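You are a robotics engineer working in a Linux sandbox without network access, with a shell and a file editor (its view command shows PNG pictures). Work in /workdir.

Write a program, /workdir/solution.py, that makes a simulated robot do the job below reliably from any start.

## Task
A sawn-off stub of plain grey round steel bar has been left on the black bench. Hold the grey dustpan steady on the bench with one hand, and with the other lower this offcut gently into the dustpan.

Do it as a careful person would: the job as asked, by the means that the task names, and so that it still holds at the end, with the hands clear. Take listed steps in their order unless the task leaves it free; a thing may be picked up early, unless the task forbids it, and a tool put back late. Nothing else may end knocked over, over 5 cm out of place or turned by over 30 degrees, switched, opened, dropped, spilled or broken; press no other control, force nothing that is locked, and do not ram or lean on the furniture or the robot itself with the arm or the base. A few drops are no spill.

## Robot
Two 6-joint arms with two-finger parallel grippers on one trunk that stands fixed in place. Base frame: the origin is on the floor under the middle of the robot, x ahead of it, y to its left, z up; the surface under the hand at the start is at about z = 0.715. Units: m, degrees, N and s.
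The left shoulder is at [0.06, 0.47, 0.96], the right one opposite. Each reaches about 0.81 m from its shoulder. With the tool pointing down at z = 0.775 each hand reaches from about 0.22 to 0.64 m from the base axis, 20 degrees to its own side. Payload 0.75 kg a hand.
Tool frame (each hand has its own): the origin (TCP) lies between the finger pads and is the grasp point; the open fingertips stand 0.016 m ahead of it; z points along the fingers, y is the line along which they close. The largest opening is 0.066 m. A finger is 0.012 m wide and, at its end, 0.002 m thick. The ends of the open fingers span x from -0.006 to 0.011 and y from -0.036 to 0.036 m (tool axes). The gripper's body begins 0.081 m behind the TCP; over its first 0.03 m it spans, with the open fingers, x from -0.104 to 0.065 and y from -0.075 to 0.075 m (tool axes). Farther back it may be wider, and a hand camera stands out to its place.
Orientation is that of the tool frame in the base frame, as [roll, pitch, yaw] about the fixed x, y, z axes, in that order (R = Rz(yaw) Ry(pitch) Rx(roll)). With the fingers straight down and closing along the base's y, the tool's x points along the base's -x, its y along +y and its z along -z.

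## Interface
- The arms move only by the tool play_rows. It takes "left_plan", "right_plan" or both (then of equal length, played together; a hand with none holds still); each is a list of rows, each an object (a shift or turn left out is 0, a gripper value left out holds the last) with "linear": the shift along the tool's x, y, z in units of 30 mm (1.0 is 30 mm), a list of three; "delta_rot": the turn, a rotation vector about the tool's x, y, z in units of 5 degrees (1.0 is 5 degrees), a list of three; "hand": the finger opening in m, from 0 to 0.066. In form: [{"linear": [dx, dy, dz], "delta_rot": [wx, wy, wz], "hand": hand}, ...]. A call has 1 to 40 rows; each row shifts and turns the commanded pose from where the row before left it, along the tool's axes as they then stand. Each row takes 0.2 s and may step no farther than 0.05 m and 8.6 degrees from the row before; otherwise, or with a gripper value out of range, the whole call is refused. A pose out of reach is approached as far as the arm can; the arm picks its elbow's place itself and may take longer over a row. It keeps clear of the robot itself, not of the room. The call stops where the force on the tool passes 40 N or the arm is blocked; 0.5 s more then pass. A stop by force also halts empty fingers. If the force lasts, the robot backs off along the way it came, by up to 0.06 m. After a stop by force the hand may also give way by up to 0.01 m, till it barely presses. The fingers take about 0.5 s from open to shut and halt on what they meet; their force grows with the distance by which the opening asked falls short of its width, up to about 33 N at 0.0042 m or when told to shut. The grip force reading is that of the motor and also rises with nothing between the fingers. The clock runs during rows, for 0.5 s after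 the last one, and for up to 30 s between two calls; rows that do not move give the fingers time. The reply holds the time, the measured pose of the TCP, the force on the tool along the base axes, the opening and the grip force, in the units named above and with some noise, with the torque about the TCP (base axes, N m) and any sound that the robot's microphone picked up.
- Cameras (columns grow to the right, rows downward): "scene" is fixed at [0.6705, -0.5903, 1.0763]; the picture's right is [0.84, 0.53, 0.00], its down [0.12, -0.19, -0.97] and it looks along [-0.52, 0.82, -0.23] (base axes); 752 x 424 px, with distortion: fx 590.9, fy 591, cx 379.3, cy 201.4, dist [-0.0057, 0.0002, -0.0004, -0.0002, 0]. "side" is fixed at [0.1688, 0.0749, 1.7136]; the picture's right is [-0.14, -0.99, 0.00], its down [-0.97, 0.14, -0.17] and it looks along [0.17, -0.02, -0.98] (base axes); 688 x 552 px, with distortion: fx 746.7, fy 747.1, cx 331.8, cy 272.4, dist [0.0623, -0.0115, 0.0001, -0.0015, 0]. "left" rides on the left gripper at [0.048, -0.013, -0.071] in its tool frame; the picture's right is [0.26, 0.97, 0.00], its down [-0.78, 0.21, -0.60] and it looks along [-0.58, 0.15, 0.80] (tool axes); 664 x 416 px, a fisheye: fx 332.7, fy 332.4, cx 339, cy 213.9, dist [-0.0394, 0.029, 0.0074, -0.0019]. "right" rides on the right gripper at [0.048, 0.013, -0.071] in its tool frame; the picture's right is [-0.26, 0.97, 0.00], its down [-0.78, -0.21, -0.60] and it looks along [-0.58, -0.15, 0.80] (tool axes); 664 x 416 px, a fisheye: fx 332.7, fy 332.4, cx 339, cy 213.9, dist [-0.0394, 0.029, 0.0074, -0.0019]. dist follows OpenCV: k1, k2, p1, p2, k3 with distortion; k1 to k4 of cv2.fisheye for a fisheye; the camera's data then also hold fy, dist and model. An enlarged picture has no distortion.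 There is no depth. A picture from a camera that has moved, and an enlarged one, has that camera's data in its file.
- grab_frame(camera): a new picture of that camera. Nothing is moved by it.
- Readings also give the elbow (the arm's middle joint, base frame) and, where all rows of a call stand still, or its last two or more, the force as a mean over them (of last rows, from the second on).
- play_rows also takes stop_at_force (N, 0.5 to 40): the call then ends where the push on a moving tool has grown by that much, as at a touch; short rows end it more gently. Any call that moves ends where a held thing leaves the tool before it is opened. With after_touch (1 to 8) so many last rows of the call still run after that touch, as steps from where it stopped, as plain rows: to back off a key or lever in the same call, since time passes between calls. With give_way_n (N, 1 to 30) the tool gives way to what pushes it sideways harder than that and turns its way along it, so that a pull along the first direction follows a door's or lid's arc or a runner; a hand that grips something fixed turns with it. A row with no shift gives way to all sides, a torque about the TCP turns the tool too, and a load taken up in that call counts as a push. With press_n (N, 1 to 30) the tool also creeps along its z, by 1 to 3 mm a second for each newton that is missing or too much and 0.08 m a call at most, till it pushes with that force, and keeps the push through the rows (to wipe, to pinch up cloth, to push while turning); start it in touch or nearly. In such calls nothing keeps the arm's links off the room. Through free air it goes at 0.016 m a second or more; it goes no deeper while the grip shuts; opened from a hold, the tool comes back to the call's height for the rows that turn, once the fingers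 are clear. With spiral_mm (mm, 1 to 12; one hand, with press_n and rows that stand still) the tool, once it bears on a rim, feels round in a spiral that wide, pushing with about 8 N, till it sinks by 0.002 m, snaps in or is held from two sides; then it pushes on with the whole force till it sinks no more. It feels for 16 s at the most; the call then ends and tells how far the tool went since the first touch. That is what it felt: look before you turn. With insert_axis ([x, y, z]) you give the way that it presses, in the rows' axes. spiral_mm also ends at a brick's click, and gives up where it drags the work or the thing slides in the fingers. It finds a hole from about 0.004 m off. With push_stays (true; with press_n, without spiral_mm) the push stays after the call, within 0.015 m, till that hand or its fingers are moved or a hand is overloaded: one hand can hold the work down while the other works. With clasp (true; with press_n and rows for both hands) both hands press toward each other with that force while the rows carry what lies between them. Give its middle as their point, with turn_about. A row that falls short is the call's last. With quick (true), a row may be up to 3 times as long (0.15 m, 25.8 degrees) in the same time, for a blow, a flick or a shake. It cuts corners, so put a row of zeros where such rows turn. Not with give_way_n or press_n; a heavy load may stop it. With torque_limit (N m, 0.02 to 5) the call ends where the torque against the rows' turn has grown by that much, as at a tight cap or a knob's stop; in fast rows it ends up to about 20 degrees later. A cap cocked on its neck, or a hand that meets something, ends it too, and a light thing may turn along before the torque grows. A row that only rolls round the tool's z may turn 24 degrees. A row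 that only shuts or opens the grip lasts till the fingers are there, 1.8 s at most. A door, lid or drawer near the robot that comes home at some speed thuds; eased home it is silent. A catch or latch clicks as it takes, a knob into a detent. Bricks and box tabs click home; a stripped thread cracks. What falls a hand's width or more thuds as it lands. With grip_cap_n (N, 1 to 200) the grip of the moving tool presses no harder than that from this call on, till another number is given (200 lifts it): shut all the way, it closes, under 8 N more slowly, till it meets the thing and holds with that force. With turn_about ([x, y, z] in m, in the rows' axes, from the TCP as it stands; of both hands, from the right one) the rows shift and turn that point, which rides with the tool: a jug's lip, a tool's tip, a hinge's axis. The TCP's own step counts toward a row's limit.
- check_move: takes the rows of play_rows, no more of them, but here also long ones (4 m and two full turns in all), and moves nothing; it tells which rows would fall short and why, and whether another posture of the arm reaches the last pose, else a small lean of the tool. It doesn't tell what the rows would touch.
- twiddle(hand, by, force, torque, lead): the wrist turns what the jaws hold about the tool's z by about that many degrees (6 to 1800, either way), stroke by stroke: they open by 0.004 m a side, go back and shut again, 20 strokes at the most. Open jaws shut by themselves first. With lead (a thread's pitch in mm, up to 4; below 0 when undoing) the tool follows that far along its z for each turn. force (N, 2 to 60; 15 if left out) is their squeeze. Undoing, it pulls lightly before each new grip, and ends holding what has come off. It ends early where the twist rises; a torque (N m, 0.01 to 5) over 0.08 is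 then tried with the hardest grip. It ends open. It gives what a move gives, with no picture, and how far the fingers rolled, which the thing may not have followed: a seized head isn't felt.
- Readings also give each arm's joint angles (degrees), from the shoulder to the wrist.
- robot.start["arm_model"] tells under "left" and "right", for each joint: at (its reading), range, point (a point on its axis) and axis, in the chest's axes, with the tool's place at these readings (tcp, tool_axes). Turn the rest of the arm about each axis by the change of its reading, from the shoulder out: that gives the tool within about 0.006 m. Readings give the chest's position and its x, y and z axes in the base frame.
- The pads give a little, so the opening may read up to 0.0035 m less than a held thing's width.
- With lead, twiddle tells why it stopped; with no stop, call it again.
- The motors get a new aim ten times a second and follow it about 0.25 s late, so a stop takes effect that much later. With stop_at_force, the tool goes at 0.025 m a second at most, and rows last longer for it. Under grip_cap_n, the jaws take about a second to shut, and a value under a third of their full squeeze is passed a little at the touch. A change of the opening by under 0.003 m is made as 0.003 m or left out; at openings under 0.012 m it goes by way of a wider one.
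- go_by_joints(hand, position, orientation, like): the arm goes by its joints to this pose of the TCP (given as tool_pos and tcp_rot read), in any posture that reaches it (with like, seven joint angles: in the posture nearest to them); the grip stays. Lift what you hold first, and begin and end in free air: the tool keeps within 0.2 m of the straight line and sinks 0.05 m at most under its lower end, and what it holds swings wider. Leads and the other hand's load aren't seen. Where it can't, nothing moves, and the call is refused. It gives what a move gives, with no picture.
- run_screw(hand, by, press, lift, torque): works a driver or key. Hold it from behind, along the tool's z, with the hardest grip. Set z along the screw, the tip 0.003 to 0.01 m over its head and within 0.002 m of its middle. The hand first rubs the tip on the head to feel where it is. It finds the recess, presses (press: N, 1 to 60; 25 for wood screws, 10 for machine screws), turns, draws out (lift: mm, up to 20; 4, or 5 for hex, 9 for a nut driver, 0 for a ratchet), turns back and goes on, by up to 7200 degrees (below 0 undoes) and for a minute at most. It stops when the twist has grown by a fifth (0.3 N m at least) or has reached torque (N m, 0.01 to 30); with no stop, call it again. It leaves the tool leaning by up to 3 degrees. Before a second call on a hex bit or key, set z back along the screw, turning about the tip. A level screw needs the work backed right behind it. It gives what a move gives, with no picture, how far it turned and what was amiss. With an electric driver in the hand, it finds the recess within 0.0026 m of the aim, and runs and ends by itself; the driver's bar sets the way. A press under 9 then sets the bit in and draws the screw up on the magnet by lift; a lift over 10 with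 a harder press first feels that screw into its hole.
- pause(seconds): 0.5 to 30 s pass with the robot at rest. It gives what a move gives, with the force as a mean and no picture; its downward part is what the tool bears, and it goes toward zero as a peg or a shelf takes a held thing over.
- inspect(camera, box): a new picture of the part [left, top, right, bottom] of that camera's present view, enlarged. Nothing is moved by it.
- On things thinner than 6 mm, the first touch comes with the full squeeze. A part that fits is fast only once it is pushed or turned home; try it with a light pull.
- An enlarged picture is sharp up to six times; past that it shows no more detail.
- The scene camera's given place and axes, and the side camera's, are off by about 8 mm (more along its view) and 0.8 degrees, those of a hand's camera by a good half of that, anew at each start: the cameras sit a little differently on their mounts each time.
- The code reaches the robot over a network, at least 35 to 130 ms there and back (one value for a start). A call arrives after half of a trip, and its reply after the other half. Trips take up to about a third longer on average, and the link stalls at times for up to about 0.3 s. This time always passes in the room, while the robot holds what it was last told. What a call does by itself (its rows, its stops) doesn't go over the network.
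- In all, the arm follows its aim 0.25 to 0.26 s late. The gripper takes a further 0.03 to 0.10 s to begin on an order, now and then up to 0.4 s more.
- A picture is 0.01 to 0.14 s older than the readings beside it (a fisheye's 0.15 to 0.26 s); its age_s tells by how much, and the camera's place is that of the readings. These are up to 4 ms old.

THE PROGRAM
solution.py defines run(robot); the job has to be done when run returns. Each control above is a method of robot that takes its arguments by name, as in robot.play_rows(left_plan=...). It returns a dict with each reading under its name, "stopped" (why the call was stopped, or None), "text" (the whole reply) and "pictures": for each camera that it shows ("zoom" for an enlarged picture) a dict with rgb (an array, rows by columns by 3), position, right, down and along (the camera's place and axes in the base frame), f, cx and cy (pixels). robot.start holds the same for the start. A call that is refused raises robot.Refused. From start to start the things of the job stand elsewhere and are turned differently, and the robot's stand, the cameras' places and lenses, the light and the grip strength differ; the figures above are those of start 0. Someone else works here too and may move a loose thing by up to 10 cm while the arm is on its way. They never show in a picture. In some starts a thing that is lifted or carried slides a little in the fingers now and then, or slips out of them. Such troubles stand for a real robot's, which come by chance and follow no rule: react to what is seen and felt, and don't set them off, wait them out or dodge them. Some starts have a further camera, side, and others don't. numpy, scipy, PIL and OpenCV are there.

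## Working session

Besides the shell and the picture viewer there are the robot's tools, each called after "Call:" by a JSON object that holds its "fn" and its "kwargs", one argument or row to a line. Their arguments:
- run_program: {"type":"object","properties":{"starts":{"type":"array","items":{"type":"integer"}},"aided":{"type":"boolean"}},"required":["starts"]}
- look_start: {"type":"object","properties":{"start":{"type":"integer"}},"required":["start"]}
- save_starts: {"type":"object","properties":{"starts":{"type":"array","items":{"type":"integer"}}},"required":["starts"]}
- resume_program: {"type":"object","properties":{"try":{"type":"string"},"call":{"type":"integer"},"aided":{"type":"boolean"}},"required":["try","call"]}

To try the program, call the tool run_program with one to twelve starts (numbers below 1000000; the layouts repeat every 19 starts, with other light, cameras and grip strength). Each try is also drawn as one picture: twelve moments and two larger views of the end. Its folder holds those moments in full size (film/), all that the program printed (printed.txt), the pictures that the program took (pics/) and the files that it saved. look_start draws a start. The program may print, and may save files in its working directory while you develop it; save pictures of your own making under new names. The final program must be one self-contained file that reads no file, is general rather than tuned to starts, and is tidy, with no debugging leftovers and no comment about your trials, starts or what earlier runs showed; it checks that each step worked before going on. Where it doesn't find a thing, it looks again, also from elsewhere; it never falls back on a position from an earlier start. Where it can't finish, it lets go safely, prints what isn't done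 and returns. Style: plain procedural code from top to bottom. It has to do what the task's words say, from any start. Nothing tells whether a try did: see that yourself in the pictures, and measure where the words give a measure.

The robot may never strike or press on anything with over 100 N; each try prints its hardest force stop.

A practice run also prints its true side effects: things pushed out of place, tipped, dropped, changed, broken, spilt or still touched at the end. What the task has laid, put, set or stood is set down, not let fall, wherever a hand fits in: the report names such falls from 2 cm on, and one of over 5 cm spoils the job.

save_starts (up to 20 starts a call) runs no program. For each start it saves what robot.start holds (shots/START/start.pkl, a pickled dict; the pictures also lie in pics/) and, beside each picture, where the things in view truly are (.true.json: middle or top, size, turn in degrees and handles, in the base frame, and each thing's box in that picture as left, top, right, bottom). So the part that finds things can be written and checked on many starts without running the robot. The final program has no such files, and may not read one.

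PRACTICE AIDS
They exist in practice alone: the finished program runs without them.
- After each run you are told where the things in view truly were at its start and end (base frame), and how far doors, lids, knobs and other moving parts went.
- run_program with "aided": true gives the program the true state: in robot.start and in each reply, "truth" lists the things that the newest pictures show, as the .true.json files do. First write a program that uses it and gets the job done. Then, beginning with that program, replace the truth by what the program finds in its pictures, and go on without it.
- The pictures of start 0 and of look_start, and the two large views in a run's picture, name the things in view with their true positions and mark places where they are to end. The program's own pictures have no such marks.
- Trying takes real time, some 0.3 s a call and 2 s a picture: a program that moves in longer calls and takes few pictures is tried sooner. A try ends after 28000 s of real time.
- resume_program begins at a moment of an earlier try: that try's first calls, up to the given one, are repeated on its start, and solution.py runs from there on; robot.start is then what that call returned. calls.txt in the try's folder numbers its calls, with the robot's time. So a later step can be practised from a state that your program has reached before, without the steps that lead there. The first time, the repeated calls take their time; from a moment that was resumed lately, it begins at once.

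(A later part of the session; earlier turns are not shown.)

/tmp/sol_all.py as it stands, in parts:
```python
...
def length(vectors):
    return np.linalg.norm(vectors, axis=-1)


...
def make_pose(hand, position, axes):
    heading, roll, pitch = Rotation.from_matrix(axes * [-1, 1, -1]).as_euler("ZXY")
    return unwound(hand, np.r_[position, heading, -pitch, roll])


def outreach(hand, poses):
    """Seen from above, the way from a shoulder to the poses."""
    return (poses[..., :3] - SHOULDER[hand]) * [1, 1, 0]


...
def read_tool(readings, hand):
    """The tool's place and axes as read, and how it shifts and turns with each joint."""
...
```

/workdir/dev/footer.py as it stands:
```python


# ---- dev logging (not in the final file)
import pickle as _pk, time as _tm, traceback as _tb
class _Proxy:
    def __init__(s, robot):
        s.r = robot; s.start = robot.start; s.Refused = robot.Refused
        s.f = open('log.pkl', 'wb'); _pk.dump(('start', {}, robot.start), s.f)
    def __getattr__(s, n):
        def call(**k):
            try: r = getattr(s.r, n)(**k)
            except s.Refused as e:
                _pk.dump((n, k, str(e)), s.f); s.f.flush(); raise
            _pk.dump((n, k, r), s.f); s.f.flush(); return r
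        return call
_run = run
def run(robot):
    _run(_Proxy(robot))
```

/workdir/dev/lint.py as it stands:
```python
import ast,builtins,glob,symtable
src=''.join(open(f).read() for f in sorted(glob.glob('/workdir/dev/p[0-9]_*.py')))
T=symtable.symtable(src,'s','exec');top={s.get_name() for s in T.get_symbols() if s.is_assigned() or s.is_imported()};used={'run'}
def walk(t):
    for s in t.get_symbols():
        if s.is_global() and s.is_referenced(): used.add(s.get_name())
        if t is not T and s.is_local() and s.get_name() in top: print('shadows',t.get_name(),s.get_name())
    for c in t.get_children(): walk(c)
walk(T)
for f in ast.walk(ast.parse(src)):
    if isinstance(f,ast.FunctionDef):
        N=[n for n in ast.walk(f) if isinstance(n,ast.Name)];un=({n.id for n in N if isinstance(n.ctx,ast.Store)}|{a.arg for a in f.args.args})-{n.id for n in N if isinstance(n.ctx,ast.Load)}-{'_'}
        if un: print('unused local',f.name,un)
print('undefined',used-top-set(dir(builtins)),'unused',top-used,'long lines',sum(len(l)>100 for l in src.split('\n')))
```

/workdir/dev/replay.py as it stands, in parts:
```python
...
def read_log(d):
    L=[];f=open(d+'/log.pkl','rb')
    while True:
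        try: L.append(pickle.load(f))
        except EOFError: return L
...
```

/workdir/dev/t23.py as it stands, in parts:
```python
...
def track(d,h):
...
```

```bash
cd /workdir/dev; cat > t26.py <<'EOF'
from t23 import *
d='/workdir/runs/'+sys.argv[1];L=read_log(d)
for o in track(d,'right'):
    if int(sys.argv[2])<=o['i']<=int(sys.argv[3]):
        m,B=read_tool(L[o['i']][2],'right')[:2];p=make_pose('right',m,B)
        print(o['i'],'step',(o['step']*1000).round(),'at',(o['m']*1000).round(),np.degrees(p[3:5]).round(),'lead',(o['lead']*1000).round(),'F',o['F'].round(),np.round(o['q'])[[1,3,4,5]],'STOP'*bool(o['stop']))
EOF
python3 t26.py 017_start10 66 86 | tr -d '.'; echo; python3 t26.py 017_start12 70 92| tr -d '.'; Q=1 LO=66 HI=140 python3 replay.py 017_start10 | grep -E "plan|CARRY" | cut -c1-100
```

```text
67 step [ 218   54 -178] at [ 464 -148  854] [77 39] lead [ 3 -2 -6] F [-12  -5   3] [ 28 101  53  36] 
69 step [ 10  37 -59] at [ 477 -112  794] [78 38] lead [ 0 -1 -5] F [-13  -8   6] [40 92 55 34] 
71 step [  3  32 -39] at [480 -79 754] [79 38] lead [-1 -1 -5] F [-10  -9   6] [48 85 56 32] 
73 step [-1  1  2] at [480 -77 754] [78 38] lead [-2 -2 -3] F [-3 -5  2] [48 85 56 32] 
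74 step [-1 -1  2] at [479 -77 753] [78 38] lead [-1 -3 -0] F [ 6  3 -0] [48 85 57 31] 
75 step [ 0 -1  3] at [476 -78 751] [78 37] lead [ 2 -3  4] F [ 4  4 -4] [48 86 57 31] 
76 step [3 0 5] at [477 -78 751] [78 37] lead [ 4 -2  9] F [ 9  7 -5] [48 86 57 31] 
77 step [2 1 5] at [477 -80 750] [78 37] lead [ 6  0 15] F [ 2  3 -8] [48 86 56 31] 
78 step [2 2 6] at [478 -78 753] [78 38] lead [ 7  1 18] F [ 7  5 -9] [48 85 57 32] 
79 step [1 1 3] at [480 -78 755] [78 38] lead [ 6  1 18] F [ 6  3 -9] [48 85 57 31] 
80 step [0 0 0] at [480 -78 756] [78 38] lead [ 6  1 18] F [10  7 -5] [48 85 57 31] 
81 step [-45 -42  30] at [471 -86 756] [78 36] lead [-30 -33  48] F [-14 -10   5] [46 87 53 33] STOP

73 step [  82  182 -180] at [329 -16 857] [99 40] lead [ 1 -0 -5] F [-11 -10   4] [29 98 54 38] 
75 step [ -4  35 -60] at [328  19 798] [99 39] lead [-1 -0 -6] F [ -8 -11   7] [40 91 56 34] 
77 step [ -8  31 -41] at [320  49 756] [99 39] lead [-2  1 -5] F [ -8 -13   7] [49 84 58 32] 
79 step [-0  1  2] at [320  51 756] [99 38] lead [-2 -0 -4] F [ -7 -11   5] [49 83 57 32] 
80 step [ 0 -1  2] at [320  52 756] [99 38] lead [-1 -2 -2] F [-1 -1  1] [49 83 57 32] 
81 step [ 0 -1  2] at [321  51 756] [99 39] lead [-2 -3 -1] F [ 4  8 -1] [49 83 58 32] 
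82 step [-1 -1  1] at [320  50 755] [99 39] lead [-2 -2  2] F [ 6  9 -3] [49 84 58 32] 
83 step [0 0 2] at [319  47 752] [98 38] lead [-1  1  7] F [ 5  8 -5] [49 84 58 31] 
84 step [1 3 6] at [318  46 752] [98 38] lead [ 2  5 13] F [ 0  2 -6] [49 84 58 32] 
85 step [2 4 6] at [320  50 757] [99 39] lead [ 1  5 14] F [-4 -5 -5] [49 83 57 32] 
86 step [0 0 0] at [320  50 757] [99 39] lead [ 2  4 14] F [-2 -2 -1] [49 83 57 32] 
87 step [-29 -58  30] at [312  37 758] [99 36] lead [-19 -41  44] F [-13 -16   2] [47 86 53 34] STOP
88 step [24 48 58] at [336  83 810] [99 35] lead [-1  2  7] F [-14 -22  -2] [50 67 38 45] 
90 step [ 6 12 33] at [343  95 841] [99 35] lead [-1  3  8] F [-17 -24  -5] [50 60 34 50] 
92 step [-79  55 -22] at [266 153 824] [95 39] lead [-4  0  3] F [ 1 -1 -1] [51 63 33 35] 
66 plan 0.5s cost 2.59 right hold 55,-121,24,0,-15,0 pick 80,38,0 spot 40,40,40 72,38,0
84 CARRY_BAR None t 140.9
87 CARRY_BAR None t 140.9
96 plan 0.6s cost 2.75 right hold 55,-121,24,0,-15,0 pick 110,32,0 spot 40,60,40 72,32,0
113 CARRY_BAR None t 184.4
116 CARRY_BAR None t 184.4
126 plan 0.8s cost 3.33 right hold 55,-121,24,0,-15,0 pick 60,32,0 spot 40,60,40 72,32,0
136 CARRY_BAR None t 219.4
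139 CARRY_BAR None t 219.4
```

```bash
cd /workdir/dev; cat > t27.py <<'EOF'
from t23 import *
X=[];Y=[];R=[]
for d in sorted(glob.glob('/workdir/runs/01[457]*')):
    L=read_log(d)
    for o in track(d,'right'):
        if not .04<o['w']<.05 or o['stop']: continue
        r=L[o['i']][2];p,A,sh,tu=read_tool(r,'right');tau=sh@r['right_wrist_force']+tu@r['right_wrist_torque']
        X.append([*(tau*sh[:,2])[[1,2,3,4]],1,o['F'][2]*length(outreach('right',p))**2]);Y.append(o['lead'][2]*1000);R.append(length(outreach('right',p)))
X=np.array(X);Y=np.array(Y);R=np.array(R)
for cols in([0,1,2,3,4],[0,4],[5,4],[0],[5]):
    w=np.ones(len(Y))
    for _ in range(20): c=np.linalg.lstsq(X[:,cols]*w[:,None],Y*w,rcond=None)[0];e=Y-X[:,cols]@c;w=1/np.sqrt(1+(e/3)**2)
    print(cols,c.round(2),np.percentile(e,[1,5,25,75,95,99]),np.percentile(e[R>.5],[1,5,25,75,95,99]))
EOF
python3 t27.py
```

```text
[0, 1, 2, 3, 4] [-6.7  4.1 18.  -0.6  1.4] [-5.9 -4.1 -1.7  2.   6.3 11. ] [-6.  -4.  -1.4  2.7  7.2 11. ]
[0, 4] [-4.3 -1.6] [-6.4 -4.3 -1.9  3.  12.5 22.7] [-6.8 -4.7 -1.9  2.6 13.6 22.9]
[5, 4] [-4.3  7.4] [-9.7 -8.  -4.3  3.3  7.5 10.2] [-7.5 -5.7 -1.9  3.8  8.1 10.6]
[0] [-3.6] [-6.5 -4.7 -2.4  2.8 12.6 22.8] [-6.6 -4.7 -2.1  2.3 13.9 23.7]
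[5] [-4.8] [-2.7 -1.2  3.2 10.5 15.1 18.2] [-1.   1.8  5.3 11.2 15.9 18.5]
```

```bash
cd /workdir; ls; ls dev; cat dev/build.sh
```

```text
dev
mont.py
pics
runs
shots
solution.py
start0
summ.py
v
ba.py
base0.py
brief.py
build.sh
cam.py
drift.py
dry.py
ed.py
footer.py
lint.py
marg.py
off.py
old1
old2
p1_geometry.py
p2_pictures.py
p3_things.py
p4_plan.py
p5_motion.py
p6_job.py
replay.py
rooms.pkl
t1.py
t10.py
t11.py
t12.py
t13.py
t14.py
t15.py
t16.py
t17.py
t18.py
t19.py
t2.py
t20.py
t21.py
t22.py
t23.py
t24.py
t25.py
t26.py
t27.py
t3.py
t4.py
t5.py
t6.py
t7.py
t8.py
t9.py
x_far.py
x_hard.py
x_lift.py
x_topple.py
#!/bin/bash
# build.sh [final]  -> /workdir/solution.py (dev build has the logging footer, plus optional extra file $2)
cd /workdir/dev
if [ "$1" = final ]; then cat p[0-9]_*.py > ../solution.py; else cat p[0-9]_*.py $2 footer.py > ../solution.py; fi
python3 -m py_compile ../solution.py && wc -l ../solution.py; rm -rf ../__pycache__
python3 lint.py
```

```bash
cd /workdir/dev; cat p5_motion.py
```

```text
# ---------------------------------------------------------------- moving

def play(state, hand, rows, **options):
    """Plays rows and lets the arm come to rest. Tells whether it got through without a stop."""
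    robot, rows = state["robot"], rows + [{}, {}]
    for first in range(0, len(rows), 40):
        options[hand + "_plan"] = rows[first:first + 40]
        try:
            state["readings"] = robot.play_rows(**options)
        except robot.Refused as refusal:
            print("A move was refused:", refusal)
            return False
        if state["readings"]["stopped"]:
            print("A move was", state["readings"]["stopped"].split(";")[0])
            return False
    return True


def follow(state, hand, corners, step=0.025):
    """Moves a hand along straight lines through poses, by this much a row."""
    poses = [pose_of(state, hand)]
    for corner in corners:
        poses += list(line(poses[-1], corner, step))
    axes, changes = tool_axes(np.array(poses)), np.diff(poses, axis=0)
    axes = read_tool(state["readings"], hand)[1] @ axes[0].T @ axes
    loosen(state, hand + " arm", ARM_DRIFT * np.sqrt(way_length(changes).sum()))
    rows = [{"linear": (change[:3] @ before / 0.03).tolist(),
             "delta_rot": (np.degrees(turn_vector(before.T @ after)) / 5).tolist()}
            for change, before, after in zip(changes, axes, axes[1:])]
    return play(state, hand, rows)


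def steer(state, hand, goal, tolerance):
    """Brings a hand slowly to a pose close by, and makes up for what friction holds back."""
    for _ in range(7):
        miss = goal - pose_of(state, hand)
        if length(miss[:3]) < tolerance and np.abs(miss[3:]).max() < 0.03:
            break
        if not follow(state, hand, [goal], 0.01):
            return False
    return length((goal - pose_of(state, hand))[:3]) < tolerance + 0.005


def relax(state, hand):
    """Takes back the lift or push that friction holds up, after which the hand would creep."""
    for _ in range(3):
        push = state["readings"][hand + "_wrist_force"][2] + 1.5
        follow(state, hand, [moved(pose_of(state, hand), np.clip(push, -8, 8) / STIFFNESS * UP)])


def set_fingers(state, hand, opening, squeeze=200):
    play(state, hand, [{"hand": opening}, {}, {}], grip_cap_n=squeeze)
    return opening_of(state, hand)


def way_cost(state, hand, poses):
    """The cost of passing through poses while the other arm stays where it is."""
    other = other_hand(hand)
    return (room_cost(state, hand, poses)
            + arms_cost(hand, poses, pose_of(state, other), opening_of(state, other)))


def travel(state, hand, goal):
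    """Takes an empty hand to a pose by a way that keeps well clear of everything."""
    def cost(poses):
        return way_cost(state, hand, poses) + pinch(poses[..., 2] - BENCH, 0.095, 0.14)

    corners, costs = route(cost, pose_of(state, hand), goal)
    return passable(costs) and follow(state, hand, corners)


def let_go(state, hand):
    """Opens a hand and draws it back along its fingers, clear of what is on the bench."""
    if opening_of(state, hand) < OPEN - 0.003:
        set_fingers(state, hand, OPEN)
    pose = pose_of(state, hand)
    if pose[2] < BENCH + 0.11:
        follow(state, hand, [backed(pose, (BENCH + 0.125 - pose[2]) / np.cos(pose[4]))], 0.012)


# ---------------------------------------------------------------- looking

def look(state, camera):
    return view_of(state, camera, state["robot"].grab_frame(camera=camera)["pictures"][camera])


def fixed_cameras(state):
    return [camera for camera in ("scene", "side") if camera in state["robot"].start["pictures"]]


def go_to_lookout(state, lookout):
    """Takes the hands that hold nothing to a lookout, and returns their names."""
    mirrored = lookout * [1, -1, 1, -1, 1, -1]
    poses = {"left": unwound("left", lookout), "right": unwound("right", mirrored)}
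    free = [state["hold"]["carrier"]] if state["hold"] else list(HANDS)
    for hand in [hand for hand in free if not travel(state, hand, poses[hand])]:
        travel(state, hand, poses[hand])
    return free


def learn_room(state):
    """Finds what stands tall on the bench: roughly before the hands move, then from a lookout."""
    pictures, cameras = state["robot"].start["pictures"], fixed_cameras(state) + list(HANDS)
    views = [view_of(state, camera, pictures[camera]) for camera in cameras]
    state["pan found"] = find_pan(state, views)
    state["tall"] = find_tall([placed(state, view) for view in views])
    for hand in go_to_lookout(state, ROOM_LOOKOUT):
        views.append(look(state, hand))
        if state["pan found"]:
            observe(state, views[-1], "pan")
    state["tall"] = find_tall([placed(state, view) for view in views])


def survey(state):
    """Looks for the dustpan and the offcut, from one lookout after another till both are found."""
    for lookout in LOOKOUTS:
        cameras = go_to_lookout(state, lookout) + fixed_cameras(state)
        views = [look(state, camera) for camera in cameras]
        state["pan found"] = find_pan(state, views)
        if state["pan found"] and find_bar(state, views):
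            state["clutter"] = find_clutter([placed(state, view) for view in views],
                                            state["pan"], state["bar"])
            return True
    return False
```

```bash
cd /workdir/dev; cat p6_job.py
```

```text
# ---------------------------------------------------------------- the job

def make_plan(state):
    """Chooses the grips. A hold on the dustpan is kept, unless it is now in the way."""
    if state["hold"]:
        plan = choose_plan(state, state["hold"]["carrier"], state["hold"]["hold"][None])
        if plan["cost"] < BARRED and has_pan(state, plan):
            return plan
        release_pan(state)
    return min((choose_plan(state, carrier, pan_holds()) for carrier in HANDS),
               key=lambda plan: plan["cost"])


def has_pan(state, plan):
    """Whether the holding hand is at its grip, with the right thickness between the fingers."""
    hand, thickness = plan["holder"], plan["hold"][6]
    miss = hold_pose(hand, state["pan"], plan["hold"]) - pose_of(state, hand)
    return (length(miss[:3]) < 0.025
            and thickness - 0.0025 < opening_of(state, hand) < 1.3 * thickness + 0.004)


def hold_pan(state, plan):
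    """Grips the dustpan where it stands. Tells whether the fingers have it."""
    hand, hold = plan["holder"], plan["hold"]
    if not travel(state, hand, backed(hold_pose(hand, state["pan"], hold), WAY_IN)):
        return False
    for distance, tolerance in APPROACH:
        loosen(state, "pan", 0.2 * DOUBTS["pan"])
        if not observe(state, look(state, hand), "pan"):
            return False
        goal = backed(hold_pose(hand, state["pan"], hold), distance)
        if not steer(state, hand, goal, tolerance):
            return False
    relax(state, hand)
    set_fingers(state, hand, 0.0, PAN_SQUEEZE)
    loosen(state, "pan", 0.3 * DOUBTS["pan"])
    return has_pan(state, plan)


def release_pan(state):
    if state["hold"]:
        let_go(state, state["hold"]["holder"])
        state["hold"] = None


def pick_bar(state, plan):
    """Grips the offcut. Tells whether the fingers have it."""
    hand = plan["carrier"]
    if not travel(state, hand, backed(pick_pose(hand, state["bar"], plan["pick"]), WAY_IN)):
        return False
    for distance, tolerance in APPROACH:
        view = look(state, hand)
        loosen(state, "bar", 0.5 * DOUBTS["bar"])
        if not observe(state, view, "bar"):
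            return False
        observe(state, without_bar(state, view, "bar"), "pan")
        goal = backed(pick_pose(hand, state["bar"], plan["pick"]), distance)
        if not steer(state, hand, goal, tolerance):
            return False
    if abs(set_fingers(state, hand, 0.0) - 2 * BAR_RADIUS) > 0.004:
        return False
    pose = pose_of(state, hand)
    load = np.array([state["bar"][:3] - pose[:3], state["bar"][3:]]) @ tool_axes(pose) * [1, 0, 1]
    state.update(supposing(state, "load", load.ravel()))
    loosen(state, hand + " arm", LOAD_SAG)
    return True


def has_bar(state, hand):
    return abs(opening_of(state, hand) - 2 * BAR_RADIUS) < 0.008


def check_load(state, hand):
    """Looks how far the offcut has slid in the fingers, and where the dustpan is from here."""
    view, down = look(state, hand), np.r_[-UP @ tool_axes(pose_of(state, hand)), 0, 0, 0]
    trials = [supposing(state, "load", state["load"] + slide * down) for slide in np.arange(5) * 0.008]
    supports = [observe(trial, view, "load") for trial in trials]
    state.update(trials[np.argmax(supports)])
    observe(state, without_bar(state, view, "load"), "pan")


def foot_of(state, poses):
    """The point under the held offcut's middle at the height of its lowest edge."""
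    bar = held_bar(state["load"], poses[..., :3], tool_axes(poses))
    upright = np.minimum(np.abs(bar[..., 5:]), 1)
    return bar[..., :3] - (BAR_LENGTH / 2 * upright + BAR_RADIUS * np.sqrt(1 - upright ** 2)) * UP


def at_carry_height(state, poses):
    """The poses raised or lowered till the held offcut just clears what lies under it."""
    foot = foot_of(state, poses)
    return moved(poses, (BENCH + carry_height(state, foot) - foot[..., 2])[..., None] * UP)


def bear(state, hand, path, step):
    """Moves the loaded hand over a path at carrying height, aiming higher by as much as it will
    sag. Where the shoulder cannot lift, the path is pushed outward so that the elbow does it."""
    pose, sag, aims = pose_of(state, hand), state["sag"], []
    for wanted in path:
        out = outreach(hand, wanted)
        options = at_carry_height(state, moved(wanted, np.outer(np.arange(60) / 1000, unit(out))))
        lifting, costs = shoulder_lift(hand, pose, options) > 0, way_cost(state, hand, options)
        too_heavy = lifting & (length(out) > LIFTING_REACH)
        possible = np.flatnonzero(~too_heavy & (costs < costs[0] + 3))
        if not len(possible):
            break
        pose = options[possible[0]]
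        sag = (LIFTING_SAG if lifting[possible[0]] else SAG) * dot(out, out)
        aims.append(moved(pose, (sag - state["sag"]) * UP))
    through = bool(aims) and follow(state, hand, aims, step)
    state["sag"] = sag if through else 0.0
    return through


def lift_bar(state, hand):
    """Lifts the gripped offcut. If it is too far out, it is first slid nearer over free bench."""
    pose, state["sag"] = pose_of(state, hand), 0.0
    out = outreach(hand, pose)
    way = line(pose, moved(pose, (LIFTING_REACH - 0.015) * unit(out) - out), 0.005)
    free = (np.diff(carry_height(state, foot_of(state, way))) <= 0).all()
    if length(out) > LIFTING_REACH and free and passable(way_cost(state, hand, way)):
        state["sag"] = LIFTING_SAG * LIFTING_REACH ** 2
        follow(state, hand, moved([pose, way[-1]], state["sag"] * UP), 0.008)
    bear(state, hand, [pose_of(state, hand)], 0.008)


def needs_new_grip(state, pose):
    """Whether the offcut has slid down to the fingertips while there is free bench under it."""
    foot = foot_of(state, pose)
    return (pose[2] - foot[2] > BAR_LENGTH - 0.003 and carry_height(state, foot) <= CARRY_HEIGHT
            and not over_pan(state["pan"], foot, -0.08))


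def carry_bar(state, hand, goal):
    """Carries the offcut, low and a stretch at a time, till the hand is over the goal. It ends
    sooner if the offcut is lost or slides far, the way is barred or the arm is stopped twice."""
    def cost(poses):
        poses = at_carry_height(state, poses)
        height = foot_of(state, poses)[..., 2] - BENCH
        return way_cost(state, hand, poses) + stretch_cost(hand, poses) + (height / 0.04) ** 4

    stops, arrived = 0, False
    for _ in range(16):
        if not has_bar(state, hand):
            return
        check_load(state, hand)
        pose = pose_of(state, hand)
        if arrived or stops >= 2 or needs_new_grip(state, pose):
            return
        corners, costs = route(cost, pose, np.r_[goal[:2], pose[2], goal[3:]], [1, 1, 0, 4, 0, 0])
        if not passable(costs):
            return
        path = np.vstack([pose] + [line(*ends, 0.012) for ends in zip([pose, *corners], corners)])
        too_low = at_carry_height(state, path[:4])[:, 2].min() > pose[2] + 0.012
        through = bear(state, hand, path[:1] if too_low else path[1:11], 0.015)
        stops, arrived = stops + (not through), through and not too_low and len(path) <= 11


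def lower_bar(state, hand):
    """Lowers the offcut in small steps till it sinks no more and its weight is taken off the hand.
    Tells whether it then stands on the dustpan's floor or, beside the dustpan, on the bench."""
    held_back = 0.0
    for _ in range(50):
        pose = pose_of(state, hand)
        foot = foot_of(state, pose)
        gap = foot[2] - BENCH - PAN_FLOOR * over_pan(state["pan"], foot, 0.0)
        push = state["readings"][hand + "_wrist_force"][2]
        if held_back > 0.0045 and push > (0 if gap < 0.012 else 8) or gap < -0.02:
            return abs(gap) < 0.012
        step = max(0.002, 0.4 * (gap - 0.008))
        if not (follow(state, hand, [moved(pose, -step * UP)], 0.003) and has_bar(state, hand)):
            return False
        sunk = pose[2] - pose_of(state, hand)[2]
        held_back = 0.0 if sunk > 0.6 * step or push < -4 else held_back + step - sunk
    return False


def set_aside(state, hand):
    """Sets the offcut down close by, away from the dustpan's rim and from other things."""
    pose, steps = pose_of(state, hand), np.linspace(-0.1, 0.1, 21)
    poses = at_carry_height(state, moved(pose, combinations(steps, steps, [0])))
    effort = length((poses - pose)[:, :2]) + 4 * (poses[:, 2] + shoulder_lift(hand, pose, poses))
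    carry_bar(state, hand, poses[np.argmin(way_cost(state, hand, poses) + effort / 0.02)])
    if has_bar(state, hand):
        lower_bar(state, hand)


def place_bar(state, plan):
    """Lifts the gripped offcut and lowers it into the held dustpan. Tells whether that worked;
    if it did not, the offcut is set down where it is safe."""
    hand = plan["carrier"]
    lift_bar(state, hand)
    carry_bar(state, hand, pads_at(hand, from_pan(state["pan"], plan["spot"]), plan["place"]))
    inside = over_pan(state["pan"], foot_of(state, pose_of(state, hand)), BAR_RADIUS + 0.012)
    if inside and has_bar(state, hand) and has_pan(state, plan) and lower_bar(state, hand):
        return True
    set_aside(state, hand)
    return False


def take_step(state):
    """Takes hold of the dustpan or, once that is held, brings the offcut and lets go of both.
    Returns what went wrong, or None."""
    plan = make_plan(state)
    if plan["cost"] >= BARRED:
        return "the dustpan and the offcut cannot both be reached"
    if not state["hold"]:
        if hold_pan(state, plan):
            state["hold"] = plan
            return None
        let_go(state, plan["holder"])
        state["failed"].append(hold_pose(plan["holder"], state["pan"], plan["hold"]))
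        return "the dustpan was not gripped"
    gripped = pick_bar(state, plan)
    if gripped:
        state["lowered"] = place_bar(state, plan)
    let_go(state, plan["carrier"])
    if gripped and state["lowered"]:
        release_pan(state)
        return None
    state["failed"].append(pick_pose(plan["carrier"], state["bar"], plan["pick"]))
    return "the offcut was not " + ("lowered into the dustpan" if gripped else "gripped")


def run(robot):
    state = {name: np.zeros(6) for name in DOUBTS}
    state.update({"covariance": np.diag(np.concatenate(list(DOUBTS.values())) ** 2 + 1e-12),
                  "robot": robot, "readings": robot.start,
                  "pan found": False, "hold": None, "lowered": False, "failed": []})
    learn_room(state)
    for _ in range(MOST_STEPS):
        if not survey(state):
            release_pan(state)
            trouble = ("the offcut" if state["pan found"] else "the dustpan") + " was not found"
        elif state["lowered"] and over_pan(state["pan"], state["bar"][:3], 0.015):
            print("Done: the offcut was lowered into the dustpan and is seen there.")
            return
        else:
            trouble = take_step(state)
        if trouble:
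            print(f"Setback: {trouble}.")
    release_pan(state)
    if state["lowered"]:
        print("Not confirmed: the offcut was lowered into the dustpan but is not seen there.")
    else:
        print("Not done: the offcut has not been lowered into the dustpan.")
```

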